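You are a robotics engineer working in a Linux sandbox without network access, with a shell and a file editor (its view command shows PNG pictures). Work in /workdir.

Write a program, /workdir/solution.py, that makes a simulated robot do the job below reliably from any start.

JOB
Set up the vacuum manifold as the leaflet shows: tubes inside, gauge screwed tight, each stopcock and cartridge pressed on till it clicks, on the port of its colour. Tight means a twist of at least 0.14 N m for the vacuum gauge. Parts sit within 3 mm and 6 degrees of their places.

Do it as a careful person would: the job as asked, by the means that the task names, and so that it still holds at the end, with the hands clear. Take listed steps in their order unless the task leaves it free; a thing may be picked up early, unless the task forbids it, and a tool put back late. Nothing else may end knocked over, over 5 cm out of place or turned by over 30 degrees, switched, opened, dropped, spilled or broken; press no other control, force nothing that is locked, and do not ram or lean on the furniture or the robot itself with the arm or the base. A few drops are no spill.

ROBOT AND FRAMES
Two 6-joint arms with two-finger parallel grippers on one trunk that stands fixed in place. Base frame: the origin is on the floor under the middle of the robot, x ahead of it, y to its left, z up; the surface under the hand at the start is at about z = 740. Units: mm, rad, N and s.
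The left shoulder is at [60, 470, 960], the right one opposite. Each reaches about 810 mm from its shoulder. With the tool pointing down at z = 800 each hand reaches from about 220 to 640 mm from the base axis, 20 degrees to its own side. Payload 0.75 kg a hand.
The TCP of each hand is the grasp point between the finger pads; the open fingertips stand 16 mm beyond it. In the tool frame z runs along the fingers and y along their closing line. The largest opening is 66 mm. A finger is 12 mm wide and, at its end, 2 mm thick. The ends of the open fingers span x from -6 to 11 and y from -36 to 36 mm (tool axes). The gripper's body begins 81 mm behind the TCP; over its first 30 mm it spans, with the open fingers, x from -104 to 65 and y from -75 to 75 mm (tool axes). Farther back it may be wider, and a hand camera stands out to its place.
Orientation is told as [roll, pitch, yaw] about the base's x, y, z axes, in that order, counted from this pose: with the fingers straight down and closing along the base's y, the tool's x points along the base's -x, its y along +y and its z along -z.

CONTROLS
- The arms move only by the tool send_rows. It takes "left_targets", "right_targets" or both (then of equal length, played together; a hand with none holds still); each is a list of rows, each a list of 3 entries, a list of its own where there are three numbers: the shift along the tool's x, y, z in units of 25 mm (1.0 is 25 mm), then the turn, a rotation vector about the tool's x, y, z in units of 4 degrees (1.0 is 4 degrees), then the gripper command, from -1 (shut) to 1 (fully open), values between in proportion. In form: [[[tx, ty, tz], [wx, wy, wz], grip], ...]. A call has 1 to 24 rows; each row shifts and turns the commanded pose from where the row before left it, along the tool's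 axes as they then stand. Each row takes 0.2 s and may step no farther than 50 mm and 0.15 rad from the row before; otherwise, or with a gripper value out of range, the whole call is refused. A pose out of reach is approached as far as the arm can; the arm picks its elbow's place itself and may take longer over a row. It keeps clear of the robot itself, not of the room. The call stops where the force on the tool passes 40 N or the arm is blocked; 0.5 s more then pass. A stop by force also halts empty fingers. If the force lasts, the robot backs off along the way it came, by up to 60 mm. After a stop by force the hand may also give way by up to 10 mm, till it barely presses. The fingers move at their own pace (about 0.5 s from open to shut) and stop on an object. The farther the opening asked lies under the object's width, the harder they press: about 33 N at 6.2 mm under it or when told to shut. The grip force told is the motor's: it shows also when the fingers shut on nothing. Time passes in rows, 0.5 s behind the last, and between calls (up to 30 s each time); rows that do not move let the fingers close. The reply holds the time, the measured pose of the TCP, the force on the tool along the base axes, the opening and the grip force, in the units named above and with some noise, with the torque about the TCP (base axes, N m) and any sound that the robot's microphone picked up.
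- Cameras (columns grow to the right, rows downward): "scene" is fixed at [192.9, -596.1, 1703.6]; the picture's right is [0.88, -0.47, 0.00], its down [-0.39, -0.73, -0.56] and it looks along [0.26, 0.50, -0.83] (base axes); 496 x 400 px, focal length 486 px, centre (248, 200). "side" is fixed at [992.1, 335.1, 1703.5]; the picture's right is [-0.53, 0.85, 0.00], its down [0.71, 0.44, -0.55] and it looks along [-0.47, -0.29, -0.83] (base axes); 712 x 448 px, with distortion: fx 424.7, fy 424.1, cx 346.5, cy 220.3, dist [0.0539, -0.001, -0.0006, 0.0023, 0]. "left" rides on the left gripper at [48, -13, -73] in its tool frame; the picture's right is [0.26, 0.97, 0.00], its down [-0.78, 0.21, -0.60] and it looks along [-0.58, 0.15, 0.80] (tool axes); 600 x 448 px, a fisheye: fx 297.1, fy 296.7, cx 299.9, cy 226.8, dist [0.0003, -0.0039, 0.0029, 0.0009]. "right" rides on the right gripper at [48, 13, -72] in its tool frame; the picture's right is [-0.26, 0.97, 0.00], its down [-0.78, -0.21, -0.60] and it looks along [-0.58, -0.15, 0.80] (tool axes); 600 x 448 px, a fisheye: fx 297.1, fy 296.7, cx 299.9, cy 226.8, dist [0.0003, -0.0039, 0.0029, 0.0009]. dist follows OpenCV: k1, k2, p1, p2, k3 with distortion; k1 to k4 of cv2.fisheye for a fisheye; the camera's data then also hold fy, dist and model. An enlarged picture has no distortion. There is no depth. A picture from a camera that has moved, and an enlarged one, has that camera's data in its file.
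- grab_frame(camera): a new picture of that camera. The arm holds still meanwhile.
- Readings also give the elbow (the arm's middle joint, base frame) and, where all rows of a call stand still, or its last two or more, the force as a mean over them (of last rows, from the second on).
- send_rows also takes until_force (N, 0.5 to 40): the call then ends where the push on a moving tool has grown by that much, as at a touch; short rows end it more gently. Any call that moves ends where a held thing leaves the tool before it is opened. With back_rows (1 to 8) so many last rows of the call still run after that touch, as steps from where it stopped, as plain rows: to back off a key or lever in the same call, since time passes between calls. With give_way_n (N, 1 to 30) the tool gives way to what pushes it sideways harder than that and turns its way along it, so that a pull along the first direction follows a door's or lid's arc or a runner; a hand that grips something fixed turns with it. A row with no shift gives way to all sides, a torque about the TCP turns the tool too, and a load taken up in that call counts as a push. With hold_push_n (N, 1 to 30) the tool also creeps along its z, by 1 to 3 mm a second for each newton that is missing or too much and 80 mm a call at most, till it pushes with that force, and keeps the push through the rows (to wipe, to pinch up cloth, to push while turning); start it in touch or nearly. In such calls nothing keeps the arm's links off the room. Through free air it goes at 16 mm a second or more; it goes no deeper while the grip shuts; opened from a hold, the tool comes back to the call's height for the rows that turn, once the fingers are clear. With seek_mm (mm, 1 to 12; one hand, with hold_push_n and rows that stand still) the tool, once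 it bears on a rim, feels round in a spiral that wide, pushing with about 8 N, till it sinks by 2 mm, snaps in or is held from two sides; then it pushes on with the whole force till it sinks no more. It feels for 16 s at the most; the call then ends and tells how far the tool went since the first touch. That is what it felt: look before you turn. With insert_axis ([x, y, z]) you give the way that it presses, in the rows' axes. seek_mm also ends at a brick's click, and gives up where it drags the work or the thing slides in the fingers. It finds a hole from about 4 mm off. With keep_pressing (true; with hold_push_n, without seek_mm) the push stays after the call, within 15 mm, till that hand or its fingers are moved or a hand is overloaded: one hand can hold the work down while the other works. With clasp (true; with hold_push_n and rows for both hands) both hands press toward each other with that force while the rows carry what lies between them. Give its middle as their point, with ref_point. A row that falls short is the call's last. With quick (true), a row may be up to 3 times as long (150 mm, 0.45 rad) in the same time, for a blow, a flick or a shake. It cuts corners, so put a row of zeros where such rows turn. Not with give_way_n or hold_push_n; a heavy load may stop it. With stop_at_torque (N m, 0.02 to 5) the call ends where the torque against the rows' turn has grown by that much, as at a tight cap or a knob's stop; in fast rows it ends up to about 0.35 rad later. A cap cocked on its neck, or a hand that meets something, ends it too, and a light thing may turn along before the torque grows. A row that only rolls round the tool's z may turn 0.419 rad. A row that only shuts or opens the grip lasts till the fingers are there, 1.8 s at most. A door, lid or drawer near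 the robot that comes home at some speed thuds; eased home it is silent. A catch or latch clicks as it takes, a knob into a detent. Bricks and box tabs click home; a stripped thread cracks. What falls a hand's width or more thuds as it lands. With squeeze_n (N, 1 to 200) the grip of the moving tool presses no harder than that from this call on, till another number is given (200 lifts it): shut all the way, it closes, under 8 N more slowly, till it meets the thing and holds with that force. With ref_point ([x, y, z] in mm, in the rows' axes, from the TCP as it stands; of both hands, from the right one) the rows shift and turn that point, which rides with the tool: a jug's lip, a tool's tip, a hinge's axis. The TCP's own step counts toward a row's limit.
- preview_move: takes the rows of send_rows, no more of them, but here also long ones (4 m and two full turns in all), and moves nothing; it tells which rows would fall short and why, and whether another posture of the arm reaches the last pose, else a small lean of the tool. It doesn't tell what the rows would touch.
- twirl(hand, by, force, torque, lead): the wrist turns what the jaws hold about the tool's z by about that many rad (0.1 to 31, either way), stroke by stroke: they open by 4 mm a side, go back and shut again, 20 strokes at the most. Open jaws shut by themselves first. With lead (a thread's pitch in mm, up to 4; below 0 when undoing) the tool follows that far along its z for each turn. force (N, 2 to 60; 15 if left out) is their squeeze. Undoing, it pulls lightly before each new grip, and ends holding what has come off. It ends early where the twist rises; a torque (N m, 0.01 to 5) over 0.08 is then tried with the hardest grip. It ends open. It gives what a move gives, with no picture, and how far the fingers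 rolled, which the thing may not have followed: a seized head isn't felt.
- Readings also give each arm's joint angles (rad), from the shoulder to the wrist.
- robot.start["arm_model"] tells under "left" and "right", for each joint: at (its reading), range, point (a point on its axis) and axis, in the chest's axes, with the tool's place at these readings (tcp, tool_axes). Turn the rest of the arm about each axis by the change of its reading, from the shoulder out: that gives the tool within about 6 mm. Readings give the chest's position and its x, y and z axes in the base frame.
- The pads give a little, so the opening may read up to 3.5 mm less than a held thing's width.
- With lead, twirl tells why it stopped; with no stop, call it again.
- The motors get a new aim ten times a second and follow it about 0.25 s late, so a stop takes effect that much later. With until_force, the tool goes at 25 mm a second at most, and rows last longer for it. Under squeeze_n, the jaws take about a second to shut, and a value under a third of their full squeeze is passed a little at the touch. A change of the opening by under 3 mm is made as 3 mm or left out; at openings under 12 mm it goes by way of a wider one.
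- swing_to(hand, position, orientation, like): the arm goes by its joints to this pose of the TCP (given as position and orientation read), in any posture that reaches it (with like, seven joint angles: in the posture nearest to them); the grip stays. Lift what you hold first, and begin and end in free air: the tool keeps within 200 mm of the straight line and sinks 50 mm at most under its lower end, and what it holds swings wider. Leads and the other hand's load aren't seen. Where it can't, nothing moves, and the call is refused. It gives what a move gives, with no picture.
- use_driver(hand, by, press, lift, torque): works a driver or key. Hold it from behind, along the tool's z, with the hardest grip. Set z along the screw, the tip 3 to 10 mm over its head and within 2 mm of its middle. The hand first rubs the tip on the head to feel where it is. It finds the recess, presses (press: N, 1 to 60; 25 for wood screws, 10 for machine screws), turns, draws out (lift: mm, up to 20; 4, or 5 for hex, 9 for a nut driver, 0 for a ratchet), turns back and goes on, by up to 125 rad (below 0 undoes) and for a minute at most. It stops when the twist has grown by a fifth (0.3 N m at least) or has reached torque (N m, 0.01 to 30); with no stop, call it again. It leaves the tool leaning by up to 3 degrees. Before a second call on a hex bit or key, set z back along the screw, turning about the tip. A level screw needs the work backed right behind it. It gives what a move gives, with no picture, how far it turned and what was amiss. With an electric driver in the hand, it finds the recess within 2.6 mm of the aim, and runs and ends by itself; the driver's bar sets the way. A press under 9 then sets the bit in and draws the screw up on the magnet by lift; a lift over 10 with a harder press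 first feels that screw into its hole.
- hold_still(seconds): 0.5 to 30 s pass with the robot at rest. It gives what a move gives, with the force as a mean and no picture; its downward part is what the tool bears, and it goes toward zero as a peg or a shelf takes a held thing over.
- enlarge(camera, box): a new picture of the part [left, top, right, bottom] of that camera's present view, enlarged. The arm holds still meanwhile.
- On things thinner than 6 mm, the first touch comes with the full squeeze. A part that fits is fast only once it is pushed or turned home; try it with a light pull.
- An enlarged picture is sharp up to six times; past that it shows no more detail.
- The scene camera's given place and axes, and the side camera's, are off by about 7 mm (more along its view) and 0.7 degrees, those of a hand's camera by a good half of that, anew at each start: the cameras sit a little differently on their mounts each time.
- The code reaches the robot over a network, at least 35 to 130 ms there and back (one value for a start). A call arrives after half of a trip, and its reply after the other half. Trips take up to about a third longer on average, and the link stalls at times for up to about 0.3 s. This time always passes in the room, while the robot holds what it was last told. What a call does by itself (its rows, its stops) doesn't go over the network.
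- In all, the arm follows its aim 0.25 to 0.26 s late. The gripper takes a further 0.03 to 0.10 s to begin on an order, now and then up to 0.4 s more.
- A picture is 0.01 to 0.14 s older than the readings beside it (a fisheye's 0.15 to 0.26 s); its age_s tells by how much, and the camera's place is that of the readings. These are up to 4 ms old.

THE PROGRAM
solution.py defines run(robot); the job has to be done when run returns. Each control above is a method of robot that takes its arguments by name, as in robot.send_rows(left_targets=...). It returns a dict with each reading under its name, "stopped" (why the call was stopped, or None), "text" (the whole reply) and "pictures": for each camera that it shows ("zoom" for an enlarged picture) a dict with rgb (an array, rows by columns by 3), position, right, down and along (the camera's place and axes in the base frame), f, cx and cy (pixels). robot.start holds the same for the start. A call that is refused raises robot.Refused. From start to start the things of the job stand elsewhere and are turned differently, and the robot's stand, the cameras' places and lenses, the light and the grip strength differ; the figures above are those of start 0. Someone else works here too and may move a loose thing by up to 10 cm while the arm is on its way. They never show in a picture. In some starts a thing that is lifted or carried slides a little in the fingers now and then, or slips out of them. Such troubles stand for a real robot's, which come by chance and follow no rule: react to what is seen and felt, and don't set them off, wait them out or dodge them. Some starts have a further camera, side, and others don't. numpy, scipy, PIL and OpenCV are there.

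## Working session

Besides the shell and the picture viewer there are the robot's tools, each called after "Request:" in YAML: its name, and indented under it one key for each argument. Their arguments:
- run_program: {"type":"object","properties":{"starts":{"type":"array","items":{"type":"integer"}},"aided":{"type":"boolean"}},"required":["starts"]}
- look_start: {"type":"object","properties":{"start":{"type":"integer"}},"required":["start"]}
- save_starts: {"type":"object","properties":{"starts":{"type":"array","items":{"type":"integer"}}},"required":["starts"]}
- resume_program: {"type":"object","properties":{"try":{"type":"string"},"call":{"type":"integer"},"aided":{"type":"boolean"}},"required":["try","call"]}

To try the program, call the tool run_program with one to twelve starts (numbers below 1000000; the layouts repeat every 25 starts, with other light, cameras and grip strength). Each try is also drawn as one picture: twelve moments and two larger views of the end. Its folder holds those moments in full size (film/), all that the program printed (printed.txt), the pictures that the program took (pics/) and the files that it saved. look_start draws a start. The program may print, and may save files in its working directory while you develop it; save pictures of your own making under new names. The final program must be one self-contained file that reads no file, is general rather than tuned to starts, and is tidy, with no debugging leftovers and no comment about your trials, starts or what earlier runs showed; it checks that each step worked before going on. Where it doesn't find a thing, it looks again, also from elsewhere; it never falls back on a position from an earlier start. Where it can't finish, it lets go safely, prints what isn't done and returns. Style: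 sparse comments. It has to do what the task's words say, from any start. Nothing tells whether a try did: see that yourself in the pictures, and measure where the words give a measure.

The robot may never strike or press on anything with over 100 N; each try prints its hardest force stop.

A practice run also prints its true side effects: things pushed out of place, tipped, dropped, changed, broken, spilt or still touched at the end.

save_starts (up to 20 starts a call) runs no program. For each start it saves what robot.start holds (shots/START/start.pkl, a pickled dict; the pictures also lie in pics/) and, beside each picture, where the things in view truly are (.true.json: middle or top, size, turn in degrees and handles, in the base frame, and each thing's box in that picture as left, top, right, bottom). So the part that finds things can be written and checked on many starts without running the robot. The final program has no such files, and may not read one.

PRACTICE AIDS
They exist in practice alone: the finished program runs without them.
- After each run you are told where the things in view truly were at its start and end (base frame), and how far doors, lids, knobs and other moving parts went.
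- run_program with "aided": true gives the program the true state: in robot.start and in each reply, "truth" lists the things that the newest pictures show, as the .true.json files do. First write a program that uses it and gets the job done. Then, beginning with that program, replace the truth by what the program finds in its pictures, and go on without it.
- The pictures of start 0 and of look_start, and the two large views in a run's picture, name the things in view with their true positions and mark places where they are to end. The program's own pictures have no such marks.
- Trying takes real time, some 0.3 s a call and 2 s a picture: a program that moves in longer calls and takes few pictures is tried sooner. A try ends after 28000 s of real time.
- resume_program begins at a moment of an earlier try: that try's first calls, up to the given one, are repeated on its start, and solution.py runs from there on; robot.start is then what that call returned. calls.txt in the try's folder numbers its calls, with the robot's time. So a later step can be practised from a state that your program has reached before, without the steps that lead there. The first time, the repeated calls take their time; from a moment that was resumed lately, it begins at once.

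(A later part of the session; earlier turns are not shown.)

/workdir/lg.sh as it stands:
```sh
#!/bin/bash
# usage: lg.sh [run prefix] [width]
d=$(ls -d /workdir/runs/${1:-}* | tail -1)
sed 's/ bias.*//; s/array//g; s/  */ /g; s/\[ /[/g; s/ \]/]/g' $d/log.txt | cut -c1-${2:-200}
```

```bash
cd /workdir; ./lg.sh 037_start100 165 | sed -n '/===== put_gauge/,/RETRY Failed/p' | grep -v "travel\|slide" | tail -22; echo; ./lg.sh 037_start102 165 | sed -n '/===== put_gauge/,/RETRY Failed/p' | grep -v "travel\|slide\|434 None" | head -40
```

```text
[224] lower to -1 push 1.5 got [0.1 -1.5 0.9] [-0.2 0. -0.2] F [-4.2 -3.9 2.7] gap 38.1
[225] jaws [('right', 0.0, 38.1, 33.1, ([418.8, -371.1, 767.2]))]
[226] jaws [('right', 54.1, 54.0, 0.0, ([419.2, -371.2, 767.4]))]
[230] fit_fallen gauge 3038 [419.7 -370.3 758.8] lean 93 yaw 87 0.74/71/1.0/93 0.72/69/1.0/93 0.63/37/1.0/68 13.0s
[231] fit_fallen gauge 434 [419.5 -370.3 758.9] lean 90 yaw -84 0.71/180/1.0/90 0.69/176/1.0/90 0.69/176/1.0/90 5.5s
[231] righting tool lean 45 -> 45 [340.7 -345.4 769.8] lean 0 yaw 172 True 0.2s
[234] fit_fallen gauge 63 [417.9 -372.2 760.2] lean 90 yaw -88 0.90/190/1.0/90 0.90/190/1.0/90 0.89/189/1.0/90 2.5s
[234] measure right gauge (([417.8, -350.1, 760.]), -88.4, 'lean 89.7') sc 0.90 sh 1.00 n 190 d [-1.1 -1.6 1.9] [-0. -0.3 0.] 2.5s
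[237] fit_fallen gauge 63 [418. -372.1 760.3] lean 90 yaw -88 0.95/182/1.0/90 0.95/182/1.0/90 0.95/182/1.0/90 2.6s
[237] measure right gauge (([417.9, -350. , 760.2]), -88.0, 'lean 89.7') sc 0.95 sh 1.00 n 182 d [-0.2 0.1 -0.1] [0.1 0.1 0.] 2.6s
[239] jaws [('right', 0.0, 38.5, 32.5, ([417.6, -390.8, 768.8]))]
[241] inspect gauge True sc 0.89 sh 0.97 n 178 pinch [-0. -0. 11.9] tip d [0.2 -0. -0.3] rot [-0. -0.3 -0.] lean 90.0 gap 38.5 0.3s
[244] inspect gauge True sc 0.85 sh 0.97 n 170 pinch [0. -0.1 12.] tip d [0.1 -0. 0.1] rot [-0.1 0. -0.1] lean 0.1 gap 38.5 0.4s
[245] measure right stopcock rack FAIL sc 1.00 sh 0.09 n 35 d [0.3 1.7 -0.6] [-0.1 -0.1 -0.] 0.1s
[247] measure right stopcock rack (([359.2, -209.7, 740.6]), -97.9, 'lean 0.1') sc 0.94 sh 0.44 n 243 d [0.1 -0.3 -0.2] [-0. -0.1 -0.] 0.2s
[250] inspect gauge True sc 0.86 sh 0.97 n 170 pinch [0. -0.1 12.] tip d [0. -0. 0.] rot [0. 0. 0.] lean 0.2 gap 38.5 0.4s
[251] measure right stopcock rack FAIL sc 1.00 sh 0.09 n 35 d [0.1 1.9 -0.6] [-0.1 -0.1 -0.1] 0.1s
[253] measure right stopcock rack (([359.2, -209.7, 740.6]), -97.9, 'lean 0.1') sc 0.93 sh 0.44 n 238 d [-0. -0.2 -0.] [-0. -0.1 -0.] 0.2s
[256] inspect gauge True sc 0.85 sh 0.97 n 167 pinch [0. -0.1 12.] tip d [0. -0. 0.1] rot [0. 0. 0.] lean 0.4 gap 38.5 0.4s
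[257] measure right stopcock rack FAIL sc 1.00 sh 0.09 n 34 d [0.2 1.7 -0.4] [-0.1 -0. 0.] 0.1s
[259] measure right stopcock rack (([359.1, -209.7, 740.6]), -97.9, 'lean 0.1') sc 0.93 sh 0.44 n 242 d [0.1 -0.2 -0.1] [-0. -0.1 0.] 0.2s
[259] RETRY Failed('the stopcock rack is not seen past the gauge')

[356] ===== put_gauge
[358] measure right lid (([338.5, 16.5, 831.3]), -75.6, 'lean 0.3') sc 0.93 sh 0.96 n 590 d [-1.8 -0.2 0.5] [-0.3 -0.1 -0.2] 0.1s
[358] colours [1.7 50. 125. -133.8 -85.8] [49. 51.3 29.1 43.1 34.2]
[361] measure right stopcock rack (([394.1, -245.8, 740.]), -79.8, 'lean 0.1') sc 0.90 sh 0.85 n 433 d [-0.2 2.6 -0.3] [-0. -0.1 -0.1] 0.8s
[364] measure right stopcock rack (([393.6, -245.7, 739.9]), -79.8, 'lean 0.4') sc 0.89 sh 0.61 n 372 d [-0.3 1.1 -0.3] [-0.2 -0.4 -0.] 0.7s
[366] jaws [('right', 0.0, 38.6, 32.5, ([417.4, -380.5, 791.2]))]
[368] inspect gauge True sc 0.78 sh 0.90 n 151 pinch [-0.9 -0. 11.8] tip d [-0.2 0. 0.3] rot [-0.1 -0. 0.] lean 0.4 gap 38.6 0.2s
[368] took ('gauge', 0) 1.9s
[370] DROP gauge [417.9 -380.5 797.1]
[370] RETRY Lost('test drop')
[370] checkpoint retry370
[371] jaws [('right', 46.7, 46.7, 0.0, ([417.5, -380.3, 840.9]))]
[372] jaws [('right', 66.0, 65.8, 0.0, ([417.4, -380.4, 841.3]))]
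[377] fit_fallen gauge 3038 [420.4 -381.3 755.9] lean 5 yaw -0 0.73/52/1.0/5 0.68/52/1.0/45 0.64/50/1.0/59 8.1s
[378] fit_fallen gauge 434 [415.8 -381.5 765.4] lean 0 yaw -0 0.96/201/1.0/0 0.96/201/1.0/0 0.60/97/0.8/6 3.1s
[380] measure right stopcock rack (([393.4, -245.5, 740.2]), -79.8, 'lean 0.1') sc 0.91 sh 0.86 n 452 d [-0.4 0.5 0.1] [-0.1 0.1 -0.1] 0.9s
[383] measure right stopcock rack (([393.4, -245.5, 740.1]), -79.9, 'lean 0.3') sc 0.91 sh 0.62 n 380 d [-0.2 0.5 -0.1] [-0.1 -0.3 -0.1] 0.7s
[384] jaws [('right', 0.0, 38.6, 33.6, ([416.8, -381.2, 790.1]))]
[386] inspect gauge True sc 0.78 sh 0.93 n 155 pinch [-1.5 -0. 10.5] tip d [-0.5 -0.1 0.3] rot [0.2 -0. -0.] lean 0.5 gap 38.6 0.2s
[386] took ('gauge', 0) 13.3s
[387] >> send_rows stopped in row 11 (right hand): the held thing left the tool; the commanded pose is now the measured one | heard: thud / stopped in row 11 (right 
[387] RETRY Lost('the gauge has slipped out of the fingers')
[387] checkpoint retry387
[388] jaws [('right', 0.0, 0.0, 19.1, ([417.3, -380.7, 953.7]))]
[389] jaws [('right', 20.0, 20.0, 0.1, ([416.1, -380.8, 954.4]))]
[394] fit_fallen gauge 3038 [421.1 -394.5 764.3] lean 53 yaw -84 0.75/69/1.0/53 0.71/60/1.0/50 0.56/15/0.4/90 8.9s
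[395] fit_fallen gauge 434 [432. -397.1 745.8] lean 96 yaw 119 0.49/57/0.5/96 0.46/108/0.9/57 3.9s
[399] fit_fallen gauge 3038 [433.9 -399.5 754.5] lean 56 yaw 179 0.57/47/1.0/56 0.54/40/1.0/5 0.48/30/1.0/62 7.9s
[400] fit_fallen gauge 434 [435. -391.2 726.7] lean 58 yaw -96 0.62/61/0.4/58 0.48/35/0.4/91 0.45/100/0.8/55 3.1s
[401] fit_fallen gauge 434 [589.3 -389.1 763.6] lean 62 yaw -132 0.47/36/0.3/62 2.9s
[403] fit_fallen gauge 3038 [569.9 -314.5 764.9] lean 3 yaw -0 0.60/39/1.0/3 0.56/35/1.0/1 0.53/27/0.9/61 8.3s
[408] fit_fallen gauge 3038 [428.7 -392.7 759.7] lean 51 yaw -73 0.81/66/1.0/51 0.70/48/1.0/54 0.71/42/1.0/58 8.0s
[409] fit_fallen gauge 434 [419.4 -391.9 773.3] lean 94 yaw 134 0.50/112/1.0/94 0.52/92/0.7/58 0.49/104/0.9/92 3.3s
[413] fit_fallen gauge 3038 [427.3 -397.2 758.8] lean 57 yaw -72 0.80/56/1.0/57 0.52/30/1.0/63 0.49/24/0.7/62 10.4s
[414] fit_fallen gauge 434 [417.5 -396.9 766.] lean 54 yaw -72 0.60/124/0.9/54 0.57/114/0.9/55 0.62/76/0.6/53 3.4s
[418] fit_fallen gauge 3038 [532.1 -584.7 760.5] lean 53 yaw 85 0.60/43/1.0/53 0.69/29/0.7/62 0.71/27/0.7/63 10.6s
[419] fit_fallen gauge 434 [532.8 -580. 770.] lean 60 yaw 108 0.48/100/1.0/60 4.6s
[423] fit_fallen gauge 3038 [673.1 -348.6 754.7] lean 55 yaw 120 0.51/35/1.0/55 0.50/34/1.0/57 0.47/31/1.0/57 9.6s
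[424] fit_fallen gauge 434 [666.4 -342.7 762.5] lean 91 yaw -106 0.46/40/0.4/91 4.0s
[426] fit_fallen gauge 434 [411.9 -378.5 748.3] lean 59 yaw -84 0.48/41/0.3/59 3.6s
```

```bash
cd /workdir && ls && wc -l src/*.py && cat build.sh && df -h . | tail -1 && ls runs | tail -15
```

```text
__pycache__
ba.py
build.sh
core.py
dev.py
kin.py
lg.sh
models.py
mont.py
pics
plot.py
runs
shots
solution.py
src
start0
t.py
t2.py
tmp
vis.py
  107 src/a_geometry.py
  215 src/b_shapes.py
  226 src/c_vision.py
  158 src/d_arm.py
  170 src/e_room.py
  320 src/f_skills.py
  215 src/g_handling.py
  487 src/h_job.py
 1898 total
#!/bin/bash
cd /workdir && cat src/[a-z]_*.py > core.py && python3 -m pyflakes core.py 2>/dev/null; python3 -c "import core"
/dev/vda        252G   37G   45G  45% /
035_start77
035_start78
035_start79
035_start80
035_start81
035_start82
035_start83
035_start85
036_start82
037_start100
037_start101
037_start102
037_start84
037_start86
037_start87
```

```bash
cd /workdir && cat src/a_geometry.py src/b_shapes.py
```

```text
"""Sets up the vacuum manifold: carrier, tubes, lid, gauge, stopcocks, cartridges.

Things are found by fitting their edges to the hand cameras' pictures, and the same fits calibrate the arms.
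Lengths are in mm, poses are 4 x 4 matrices, headings and tilts are in degrees.
"""
import itertools
from contextlib import suppress

import cv2
import numpy as np
from scipy.optimize import linear_sum_assignment
from scipy.spatial import ConvexHull
from scipy.spatial.transform import Rotation

TABLE = 740.0
UP = np.array([0.0, 0.0, 1.0])
DOWN = np.diag([-1.0, 1.0, -1.0])


class Failed(Exception):
    """A step cannot be finished."""


# ---------------------------------------------------------------- geometry

def rot(vector):
    return cv2.Rodrigues(np.array(vector, float))[0]


def rotvec(R):
    axis = np.array([R[2, 1] - R[1, 2], R[0, 2] - R[2, 0], R[1, 0] - R[0, 1]]) / 2
    sine, cosine = np.linalg.norm(axis), (np.trace(R) - 1) / 2
    if cosine < -0.9:
        return Rotation.from_matrix(R).as_rotvec()
    return axis * (np.arctan2(sine, cosine) / sine if sine > 1e-12 else 1.0)


def pose(R, position):
    T = np.eye(4)
    T[:3, :3], T[:3, 3] = R, position
    return T


def inv(T):
    return pose(T[:3, :3].T, -T[:3, :3].T @ T[:3, 3])


def shift(x=0.0, y=0.0, z=0.0):
    return pose(np.eye(3), [x, y, z])


def spin(degrees):
    return pose(rot([0, 0, np.radians(degrees)]), [0, 0, 0])


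def tip(degrees):
    return pose(rot([0, np.radians(degrees), 0]), [0, 0, 0])


def twist(step):
    return pose(rot(step[3:]), step[:3])


def untwist(T):
    return np.r_[T[:3, 3], rotvec(T[:3, :3])]


def apply(T, points):
    return np.asarray(points, float) @ T[:3, :3].T + T[:3, 3]


def unit(v):
    return v / (np.linalg.norm(v, axis=-1, keepdims=True) + 1e-12)


def wrap(degrees):
    return (degrees + 180) % 360 - 180


def yaw_of(T):
    return np.degrees(np.arctan2(T[1, 0], T[0, 0]))


def lean_of(T):
    return np.degrees(np.arccos(np.clip(T[2, 2], -1, 1)))


def level(T):
    return shift(*T[:3, 3]) @ spin(yaw_of(T))


def tool(heading, tilt, position=(0, 0, 0)):
    """A tool pose whose fingers lean from straight down toward the heading."""
    return pose(rot([0, 0, np.radians(heading)]) @ rot([0, -np.radians(tilt), 0]) @ DOWN, position)


def between(A, B, share):
    turn = rotvec(A[:3, :3].T @ B[:3, :3])
    return pose(A[:3, :3] @ rot(turn * share), A[:3, 3] + (B[:3, 3] - A[:3, 3]) * share)


def apart(A, B):
    """Distance (mm) and angle (rad) between two poses."""
    step = untwist(inv(A) @ B)
    return np.linalg.norm(step[:3]), np.linalg.norm(step[3:])


# ---------------------------------------------------------------- shapes

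class Shape:
    """Edges to look for, and convex solids (as planes) that hide edges or stand in the way."""

    def __init__(self, pitch=2.5):
        self.pitch, self.weight = pitch, 1.0
        self.points, self.dirs, self.weights = np.zeros((0, 3)), np.zeros((0, 3)), np.zeros(0)
        self.flanks, self.solids, self.glass = [], [], []

    def faint(self, weight):
        """Edges added from here on count this much."""
        self.weight = weight
        return self

    def edge(self, points, dirs, weights=None):
        self.points = np.vstack([self.points, points])
        self.dirs = np.vstack([self.dirs, dirs])
        self.weights = np.r_[self.weights, np.full(len(points), self.weight) if weights is None else weights]
        return self

    def steps(self, length):
        count = max(2, int(length / self.pitch))
        return (np.arange(count) + 0.5) / count

    def line(self, a, b):
        span = np.subtract(b, a, dtype=float)
        steps = self.steps(np.linalg.norm(span))
        return self.edge(a + np.outer(steps, span), np.tile(unit(span), (len(steps), 1)))

    def ring(self, z, r, x=0.0, y=0.0):
        angle = 2 * np.pi * self.steps(2 * np.pi * r)
        c, s = np.cos(angle), np.sin(angle)
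        return self.edge(np.c_[x + r * c, y + r * s, z + 0 * c], np.c_[-s, c, 0 * c])

    def rect(self, x0, x1, y0, y1, z, corner=0.0):
        for x, y in ((x0, y0), (x1, y1)):
            self.line((x0 + corner, y, z), (x1 - corner, y, z)).line((x, y0 + corner, z), (x, y1 - corner, z))
        return self

    def posts(self, x0, x1, y0, y1, z0, z1):
        for x, y in itertools.product((x0, x1), (y0, y1)):
            self.line((x, y, z0), (x, y, z1))
        return self

    def flank(self, z0, z1, r, x=0.0, y=0.0):
        """The two sides of an upright cylinder, wherever it is seen from."""
        self.flanks += [(x, y, z0 + (z1 - z0) * step, r, self.weight) for step in self.steps(z1 - z0)]
        return self

    def box(self, x0, x1, y0, y1, z0, z1, glass=False):
        planes = np.c_[np.vstack([-np.eye(3), np.eye(3)]), [x0, y0, z0, -x1, -y1, -z1]]
        (self.glass if glass else self.solids).append(planes)
        return self

    def drum(self, z0, z1, r, x=0.0, y=0.0, glass=False):
        angle = np.arange(12) * np.pi / 6
        c, s = np.cos(angle), np.sin(angle)
        planes = np.vstack([np.c_[c, s, 0 * c, -(0.97 * r + c * x + s * y)], [0, 0, -1, z0], [0, 0, 1, -z1]])
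        (self.glass if glass else self.solids).append(planes)
        return self

    def rod(self, z0, z1, r, x=0.0, y=0.0):
        return self.drum(z0, z1, r, x, y).flank(z0, z1, r, x, y).ring(z0, r, x, y).ring(z1, r, x, y)

    def hull(self, points):
        self.solids.append(np.unique(ConvexHull(points).equations.round(6), axis=0))
        return self

    def add(self, other, x=0.0, y=0.0, z=0.0):
        offset = np.array([x, y, z], float)
        for mine, theirs in ((self.solids, other.solids), (self.glass, other.glass)):
            mine += [np.c_[p[:, :3], p[:, 3] - p[:, :3] @ offset] for p in theirs]
        self.flanks += [(a + x, b + y, c + z, r, weight) for a, b, c, r, weight in other.flanks]
        return self.edge(other.points + offset, other.dirs, other.weights)

    def corners(self):
        """Some points on the outside, down to the foot."""
        points = self.points[::8]
        return np.vstack([points, points * [1, 1, 0]])

    def opaque(self):
        shape = Shape()
        shape.solids = self.solids + self.glass
        return shape

    def outline(self, eye):
        """Points, directions and weights of the edges as they lie for this eye."""
        x, y, z, r, weights = np.reshape(self.flanks, (-1, 5)).T
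        toward = np.arctan2(eye[1] - y, eye[0] - x)
        spread = np.arccos(np.minimum(r / np.hypot(eye[0] - x, eye[1] - y), 1))
        sides = [np.c_[x + r * np.cos(a), y + r * np.sin(a), z] for a in (toward - spread, toward + spread)]
        return (np.vstack([self.points] + sides), np.vstack([self.dirs, np.tile(UP, (2 * len(x), 1))]),
                np.r_[self.weights, weights, weights])

    def hides(self, points, eye, grow):
        hidden = np.zeros(len(points), bool)
        for planes in self.solids:
            start = points @ planes[:, :3].T + planes[:, 3] - grow
            slope = planes[:, :3] @ eye + planes[:, 3] - grow - start
            slope[np.abs(slope) < 1e-9] = 1e-9
            cross = -start / slope
            hidden |= np.where(slope < 0, cross, 0).max(1).clip(0) < np.where(slope > 0, cross, 1).min(1).clip(None, 1)
        return hidden

    def distance(self, points):
        """A lower bound on the distance from the nearest point to the solids."""
        return min([(points @ p[:, :3].T + p[:, 3]).max(1).min() for p in self.solids + self.glass], default=np.inf)


def finger_edges(gap):
    shape = Shape(1.3)
    for side in (1, -1):
        y = side * gap / 2
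        shape.line((4, y, 16), (-4, y, 16))
        shape.line((5.25, y + side * 3.04, 14), (13.2, y + side * 19.9, -25))
        shape.line((-5.45, y + side * 0.09, 14), (-25.15, y + side * 5.61, -40))
    return shape


# Cuts through a finger: z, least and greatest x, inner and outer y beyond half the opening.
FINGER = [(16, -5, 5, 0, 2.2), (-25, -19.7, 13.2, 4, 19.9), (-33, -22.6, 25, 5, 30), (-72, -36, 25, 8.8, 34)]


def finger_corners(gap, side, cuts):
    return [(x, side * (gap / 2 + y), z) for z, x0, x1, y0, y1 in cuts for x in (x0, x1) for y in (y0, y1)]


def hand_solids(gap):
    shape = Shape().box(-100, -10, -100, 100, -130, -69)
    for side, i in itertools.product((1, -1), range(len(FINGER) - 1)):
        shape.hull(finger_corners(gap, side, FINGER[i:i + 2]))
    return shape


def hand_points(gap, lens):
    """Points on the outside of a gripper with its cameras."""
    cuts = [np.array(a) + (np.array(b) - a) * t
            for a, b, n in zip(FINGER, FINGER[1:], (8, 1, 3)) for t in np.arange(n + 1) / n]
    fingers = finger_corners(gap, 1, cuts) + finger_corners(gap, -1, cuts)
    body = list(itertools.product((-30, 0, 30), np.linspace(-75, 75, 7), (-81, -111)))
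    housing = list(itertools.product((-104, -70), (-25, 0, 25), (-95, -140)))
    camera = lens + np.array(list(itertools.product((-12, 3, 18), (-14, 0, 14), (7, -18))))
    return np.vstack([fingers, body, housing, camera])


PORTS = [(-100.0 + 35 * i, -15.0) for i in range(5)]
GAUGE_PORT = (100.0, -15.0)
PORT_TOP = 47.0
RIM = 105.0
TANK_FLOOR = 8.0
LID_PLUG = 13.0
HOLE_TOP = 51.0
KNOB = (0.0, 18.0, 77.0)
KNOB_TOP = (0.0, 18.0, 83.0)
BAR = (-3.0, -15.2, 29.0)


def tank_shape():
    shape = Shape().rect(-130, 130, -58, 58, RIM).rect(-121.4, 121.4, -49.1, 49.1, RIM).faint(0.5)
    for a, b in itertools.product((-110, 110), (-40, 40)):
        shape.rect(a - 10, a + 10, b - 10, b + 10, 1.5)
    for wall in ((-130, -122, -58, 58), (122, 130, -58, 58), (-130, 130, -58, -50), (-130, 130, 50, 58)):
        shape.box(*wall, 0, RIM, glass=True).box(*wall, RIM - 2, RIM)
    return shape


def carrier_shape():
    shape = Shape().rect(-119, 119, -47, 47, 4, corner=9).box(-119, 119, -47, 47, 0, 4)
    for x, y in PORTS:
        shape.ring(HOLE_TOP, 8.7, x, y)
    block = (-117, 57, -31, 1)
    shape.rect(*block, HOLE_TOP).box(*block, 4, HOLE_TOP).faint(0.6).posts(*block, 4, HOLE_TOP)
    shape.faint(0.3).rect(*block, 24.3).rect(-119, 119, -47, 47, 1.8, corner=9).faint(0.6)
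    x, y = KNOB[:2]
    shape.flank(4, 66, 6, x, y).drum(4, 70, 6, x, y).flank(70, 89.5, 9, x, y).drum(70, 89.5, 9, x, y)
    return shape.ring(92, 6.5, x, y).drum(89, 92, 6.5, x, y)


def lid_shape():
    shape = Shape().rect(-130, 130, -58, 58, 21, corner=4).box(-130, 130, -58, 58, LID_PLUG, 21)
    for (x, y), outer, inner in zip(PORTS + [GAUGE_PORT], [8.4] * 5 + [9.9], [4.6] * 5 + [6.6]):
        shape.faint(1.0).rod(36, PORT_TOP, outer, x, y).faint(0.5).ring(PORT_TOP, inner, x, y)
    bar = (-114.5, 120, -29.9, -0.5)
    return shape.rect(*bar, 36, corner=3).box(*bar, 21, 36).box(-121, 121, -49, 49, 0, LID_PLUG)


def rack_shape(x0, x1, height):
    shape = Shape().rect(x0, x1, -22, 22, height).box(x0, x1, -22, 22, 0, height)
    return shape.faint(0.6).rect(x0, x1, -22, 22, 0).posts(x0, x1, -22, 22, 0, height)


class Kind:
    """A kind of part, upright with its foot at the origin; its bands are (z, radius, whether coloured)."""

    def __init__(self, name, shape, length, radius, grip, slots, foot, *bands):
        self.name, self.shape, self.length, self.radius = name, shape, length, radius
        self.grip, self.slots, self.foot, self.bands = grip, slots, foot, bands
        self.point = 0.0, 0.0, grip
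        self.corners = np.vstack([Shape(6).ring(z, radius).points for z in np.linspace(0, length, 8)])


SLOTS = [-80.0, -40.0, 0.0, 40.0, 80.0]
TUBE = Kind('tube', Shape(1.5).faint(0.4).drum(0, 85, 8, glass=True).flank(8, 62, 8).rod(62, 78.2, 8).flank(78.2, 85, 8)
            .ring(85, 8), 85, 8, 70, SLOTS, 5, (50, 8, False))
LEVER = Shape().box(8.9, 12.2, -1.65, 1.65, 8.6, 28.4).hull(
    [(x, 4.2 * np.cos(a), 18.5 + 4.2 * np.sin(a)) for x in (-8, 9) for a in np.arange(12) * np.pi / 6])
STOPCOCK = Kind('stopcock', Shape(1.2).rod(9, 35, 7).drum(0, 9, 2).add(LEVER), 35, 7, 25, SLOTS, 7, (33, 5.5, True))
CARTRIDGE = Kind('cartridge', Shape(1.5).rod(39, 61, 7.85).rod(73, 75, 10.45).ring(75, 6.7)
                 .drum(10, 73, 7.75).drum(0, 10, 2, glass=True), 75, 7.75, 55, SLOTS, 5, (50, 7.85, True))
GAUGE = Kind('gauge', Shape(1.5).rod(23, 42.2, 20).ring(43.4, 18).drum(21, 43.4, 18).faint(0.5).ring(21, 18)
             .rod(0.8, 10, 4.95).faint(0.3).flank(10, 21, 8.7).drum(10, 21, 8.2).ring(10, 8.7),
             43.4, 20, 32, [137.0], 7, (12, 8.2, True), (32, 20, False))
```

```bash
cd /workdir && cat src/c_vision.py
```

```text
# ---------------------------------------------------------------- vision

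class View:
    """A picture, the camera's pose, and the (shape, pose in the camera, margin) of what may block the sight."""

    def __init__(self, picture, camera=np.eye(4)):
        self.camera, self.blockers = camera, []
        self.rgb = picture['rgb'].astype(np.float32)
        self.image = cv2.GaussianBlur(np.sqrt(self.rgb * 255), (0, 0), 0.7)
        self.size = np.array(self.rgb.shape[1::-1])
        self.focal = np.array([picture['f'], picture.get('fy', picture['f'])])
        self.centre = np.array([picture['cx'], picture['cy']]) - 0.5
        self.dist = picture['dist'] if picture.get('model') == 'fisheye' else None

    def project(self, points):
        if self.dist is None:
            return points[..., :2] / np.maximum(points[..., 2:], 1e-3) * self.focal + self.centre
        r = np.hypot(points[..., 0], points[..., 1]) + 1e-9
        angle = np.arctan2(r, points[..., 2])
        bent = angle * np.polyval([*self.dist[::-1], 1], np.minimum(angle, 1.3) ** 2)
        return points[..., :2] * (bent / r)[..., None] * self.focal + self.centre

    def sample(self, pixels, image=None):
        pixels = pixels.astype(np.float32)
        return cv2.remap(self.image if image is None else image, pixels[..., 0], pixels[..., 1],
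                         cv2.INTER_LINEAR, borderMode=cv2.BORDER_REPLICATE)

    def sees(self, points):
        pixels = self.project(points)
        seen = (points[:, 2] > 5) & (pixels > 4).all(1) & (pixels < self.size - 5).all(1)
        for shape, X, margin in self.blockers:
            seen[seen] = ~shape.hides(apply(inv(X), points[seen]), inv(X)[:3, 3], margin)
        return seen

    def edges(self, shape, X):
        """The shape's edges in sight: points, pixels, normals, weights, and their share of all that face the camera."""
        eye = inv(X)[:3, 3]
        points, dirs, weights = shape.outline(eye)
        facing = ~shape.hides(points, eye, -0.3)
        seen = facing & self.sees(apply(X, points))
        points, dirs, weights = points[seen], dirs[seen], weights[seen]
        pixels = self.project(apply(X, points))
        normals = unit(self.project(apply(X, points + 0.05 * dirs)) - pixels)[:, ::-1] * [1, -1]
        keep = np.unique((pixels // 4) @ [1, 1000] * 4 + direction_bins(normals) // 2, return_index=True)[1]
        return points[keep], pixels[keep], normals[keep], weights[keep], seen.sum() / max(facing.sum(), 1)

    def nearest_edge(self, pixels, normals, span, floor):
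        """How far along each normal the likeliest edge lies, and whether there is one."""
        steps = np.arange(-span - 2, span + 3.0)
        across = pixels[:, None] + steps[None, :, None] * normals[:, None]
        along = (normals[:, ::-1] * [1, -1])[:, None]
        profile = sum(self.sample(across + k * along) for k in (-1.5, 0, 1.5)) / 3
        slope = np.linalg.norm(profile[:, 2:] - profile[:, :-2], axis=-1) / 2
        before, here, after = slope[:, :-2], slope[:, 1:-1], slope[:, 2:]
        peaks = (here >= before) & (here > after) & (here > floor)
        merit = peaks * np.sqrt(here) * np.exp(-(steps[2:-2] / span) ** 2)
        best = np.arange(len(pixels)), merit.argmax(1)
        bend = np.minimum(before[best] - 2 * here[best] + after[best], -1e-6)
        found = peaks[best]
        return found * (steps[2:-2][best[1]] + (before[best] - after[best]) / (2 * bend)), found

    def colour(self, points):
        """Median colour at the points in sight, with the cast of the light taken out; None if they are hidden."""
        seen = self.sees(points)
        if not seen.any():
            return None
        return np.median(self.sample(self.project(points[seen])[None], self.rgb)[0], axis=0) / self.white()

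    def white(self):
        pixels = self.rgb[::6, ::6].reshape(-1, 3) + 1
        grey = pixels[(pixels.min(1) > 0.6 * pixels.max(1)) & (pixels.max(1) > 50) & (pixels.max(1) < 245)]
        return np.median(grey / grey.mean(1, keepdims=True), axis=0) if len(grey) > 50 else np.ones(3)


class Fit:
    """The pose X of a shape in the camera; score is the share of its edge points in sight that lie on an edge."""

    def __init__(self, view, shape, X, sigma, spans=(14, 10, 7, 5, 4, 3, 3), frame=np.eye(4), floor=2.0):
        self.X, self.score, self.share, self.count, self.total, self.info = X, 0.0, 0.0, 0, 1.0, np.zeros((6, 6))
        prior, back = inv(X @ frame), inv(frame)
        stiffness = np.diag(1 / np.square(sigma if len(sigma) == 6 else np.repeat(sigma, 3)))
        for span in spans:
            points, pixels, normals, weights, self.share = view.edges(shape, self.X)
            if len(points) < 8:
                self.score = 0.0
                return
            offset, found = view.nearest_edge(pixels, normals, span, floor)
            goal, scale = pixels + offset[:, None] * normals, max(span / 4, 0.7)
            nudged = [view.project(apply(self.X @ frame @ twist(step) @ back, points)) for step in 1e-4 * np.eye(6)]
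            slopes = ((np.array(nudged) - pixels) * normals).sum(2).T / 1e-4
            for _ in range(3):
                error = ((goal - view.project(apply(self.X, points))) * normals).sum(1)
                weight = found * weights / (1 + (error / scale) ** 2) ** 2 / (2 * scale) ** 2
                self.info = slopes.T @ (weight[:, None] * slopes)
                pull = slopes.T @ (weight * error) - stiffness @ untwist(prior @ self.X @ frame)
                self.X = self.X @ frame @ twist(np.linalg.solve(self.info + stiffness, pull)) @ back
            hits = found & (np.abs(error) < 1.1)
            self.score, self.count, self.total = hits @ weights / weights.sum(), hits.sum(), weights.sum()


def edge_maps(image, full=6.0):
    """Eight blurred maps of how clear an edge is, one for each direction of its normal."""
    gx, gy = cv2.Sobel(image, -1, 1, 0) / 8, cv2.Sobel(image, -1, 0, 1) / 8
    slopes = [np.linalg.norm(gx * np.cos(a) + gy * np.sin(a), axis=-1) for a in np.arange(8) * np.pi / 8]
    maps = []
    for k in range(8):
        clear = cv2.dilate(np.clip((slopes[k] - slopes[(k + 4) % 8]) / full, 0, 1), np.ones((3, 3)))
        clear = cv2.GaussianBlur(clear, (0, 0), 1.5)
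        maps.append(clear - cv2.blur(clear, (25, 25)))
    return np.array(maps)


def direction_bins(normals):
    return np.round(np.arctan2(normals[:, 1], normals[:, 0]) * 8 / np.pi).astype(int) % 8


def search(view, shape, height, centre, radius, yaws, count=8):
    """The likeliest poses in the room of a shape that stands level at this height."""
    cell, pad = 2.0, 90
    half = int(radius / cell) + pad
    grid = np.stack(np.meshgrid(*[np.arange(-half, half + 1) * cell + c for c in centre[:2]]), -1)
    keep = (shape.dirs[:, 2] == 0) & (shape.points[:, 2] > 1) & ~shape.hides(shape.points, np.array([0, 0, 1e4]), -0.3)
    keep = np.flatnonzero(keep)[::max(1, keep.sum() // 130)]
    points, dirs, weights = shape.points[keep], shape.dirs[keep], shape.weights[keep].tolist()
    maps = {}
    for z in np.unique(points[:, 2]):
        plane = apply(inv(view.camera), np.dstack([grid, np.full(grid.shape[:2], height + z)]))
        seen = view.sees(plane[::4, ::4].reshape(-1, 3)).reshape(plane[::4, ::4].shape[:2]).astype(np.float32)
        seen = cv2.erode(cv2.resize(seen, grid.shape[1::-1]), np.ones((5, 5)))
        maps[z] = edge_maps(view.sample(view.project(plane))) * seen
    width = 2 * (half - pad) + 1
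    found = []
    for yaw in yaws:
        cells = np.round(apply(spin(yaw), points)[:, :2] / cell).astype(int) + pad
        bins = direction_bins(apply(spin(yaw + 90), dirs))
        total = sum(weight * maps[z][k, j:j + width:2, i:i + width:2]
                    for z, k, (i, j), weight in zip(points[:, 2], bins, cells, weights))
        for _ in range(3):
            j, i = np.unravel_index(total.argmax(), total.shape)
            found.append((total[j, i], *grid[2 * j + pad, 2 * i + pad], yaw))
            total[max(j - 4, 0):j + 5, max(i - 4, 0):i + 5] = -np.inf
    best = []
    for _, x, y, yaw in sorted(found, reverse=True):
        if len(best) < count and all(np.hypot(x - a, y - b) > 15 or abs(wrap(yaw - c)) > 8 for a, b, c in best):
            best.append((x, y, yaw))
    return [shift(x, y, height) @ spin(yaw) for x, y, yaw in best]


def scan(view, shape, poses, plane, count=3, reach=28):
    """Slides each of many poses in the room along a frame's x and y; gives those whose edges then fit best."""
    back, axes, found = inv(view.camera), plane[:3, :2].T, []
    size = np.ptp(shape.points, axis=0).max() * view.focal[0] / np.linalg.norm((back @ poses[len(poses) // 2])[:3, 3])
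    scale = min(90 / size, 1)
    maps = edge_maps(cv2.resize(view.image, None, fx=scale, fy=scale, interpolation=cv2.INTER_AREA), 10.0)
    maps = np.pad(maps, ((0, 0), (reach, reach), (reach, reach)))
    for T in poses:
        _, pixels, normals, weights, share = view.edges(shape, back @ T)
        if share > 0.25 and len(pixels) > 10:
            marks = list(zip(weights, direction_bins(normals), (pixels * scale).astype(int)))[::len(pixels) // 80 + 1]
            total = sum(weight * maps[k, j:j + 2 * reach + 1:2, i:i + 2 * reach + 1:2] for weight, k, (i, j) in marks)
            here, *beside = scale * view.project(apply(back, T[:3, 3] + np.vstack([[0, 0, 0], axes])))
            step = 2 * np.array(np.unravel_index(total.argmax(), total.shape))[::-1] - reach
            found.append((total.max() / len(marks) ** 0.8, shift(*np.linalg.solve((beside - here).T, step) @ axes) @ T))
    return [T for _, T in sorted(found, key=lambda option: -option[0])[:count]]


def best_guesses(view, shape, X, guesses, count):
    """Of many poses of a shape near X, those whose edges fall best on the picture's."""
    maps = np.pad(edge_maps(cv2.pyrDown(view.image), 10.0), ((0, 0), (1, 1), (1, 1)))
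    points, _, normals, weights, _ = view.edges(shape, X)
    bins, merits = direction_bins(normals), []
    for guess in guesses:
        i, j = (view.project(apply(guess, points)) / 2 + 1.5).astype(int).clip(0, np.array(maps.shape[:0:-1]) - 1).T
        merits.append(maps[bins, j, i] @ weights)
    return [guesses[i] for i in np.argsort(merits)[::-1][:count]]


def refit(view, shape, X, sigma, moves, frame=np.eye(4)):
    """The best fit near X; long edges alone can hold a fit at a wrong place, so the moves round it are tried too."""
    fit, centre = Fit(view, shape, X, sigma, frame=frame), X
    moves = np.array([frame @ twist(move) @ inv(frame) for move in itertools.product(*moves)])
    for _ in range(2):
        if fit.score > 0.92:
            break
        guesses = best_guesses(view, shape, centre, centre @ moves, 4)
        fits = [fit] + [Fit(view, shape, guess, sigma, (7, 5, 4, 3, 3), frame) for guess in guesses]
        most = max(fit.total for fit in fits)
        fit = max(fits, key=lambda fit: (fit.score - 0.4) * fit.total / most - 0.003 * apart(fit.X @ frame, X @ frame)[0])
        centre = fit.X
    return fit


def best_slot(view, shape, fit, pitch):
    """A row of like parts also fits fairly well one place along or end for end, so those poses are compared."""
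    others = [Fit(view, shape, fit.X @ spin(yaw) @ shift(x=x), (5, 0.025))
              for yaw in (0, 180) for x in (-pitch, 0, pitch) if pitch and fit.score < 0.9]
    return max([fit] + [other for other in others if other.score > fit.score + 0.05 and other.share > 0.5],
               key=lambda fit: fit.score)


def lever_turn(view, X):
    """How far a stopcock is turned from the pose X, by where its grey lever hides its body; None if that is unclear."""
    eye = inv(X)[:3, 3]
    angle, z = np.meshgrid(np.arctan2(eye[1], eye[0]) + np.arcsin(np.linspace(-0.9, 0.9, 48)), np.linspace(10, 33, 30))
    points = np.c_[7 * np.cos(angle.ravel()), 7 * np.sin(angle.ravel()), z.ravel()]
    points = points[view.sees(apply(X, points))]
    if len(points) < 300:
        return None
    rgb = view.sample(view.project(apply(X, points))[None], view.rgb)[0] + 4
    tints = rgb / rgb.sum(1, keepdims=True) - 1 / 3
    body = np.median(tints, axis=0)
    grey = np.clip(1 - 2 * tints @ body / (body @ body + 1e-9), -0.5, 0.5)
    turns = np.arange(-50, 50.1, 0.5)
    merits = [LEVER.hides(apply(spin(-turn), points), apply(spin(-turn), eye), 0) @ grey for turn in turns]
    merits = np.convolve(merits, np.hanning(11) / 5, 'same')
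    return turns[merits.argmax()] if merits.max() > max(0.7 * grey.clip(0).sum(), 15) else None


def saturation(rgb):
    return 1 - (rgb.min() + 4) / (rgb.max() + 4)


def hue(rgb):
    return np.arctan2(np.sqrt(3) * (rgb[1] - rgb[2]), 2 * rgb[0] - rgb[1] - rgb[2])
```

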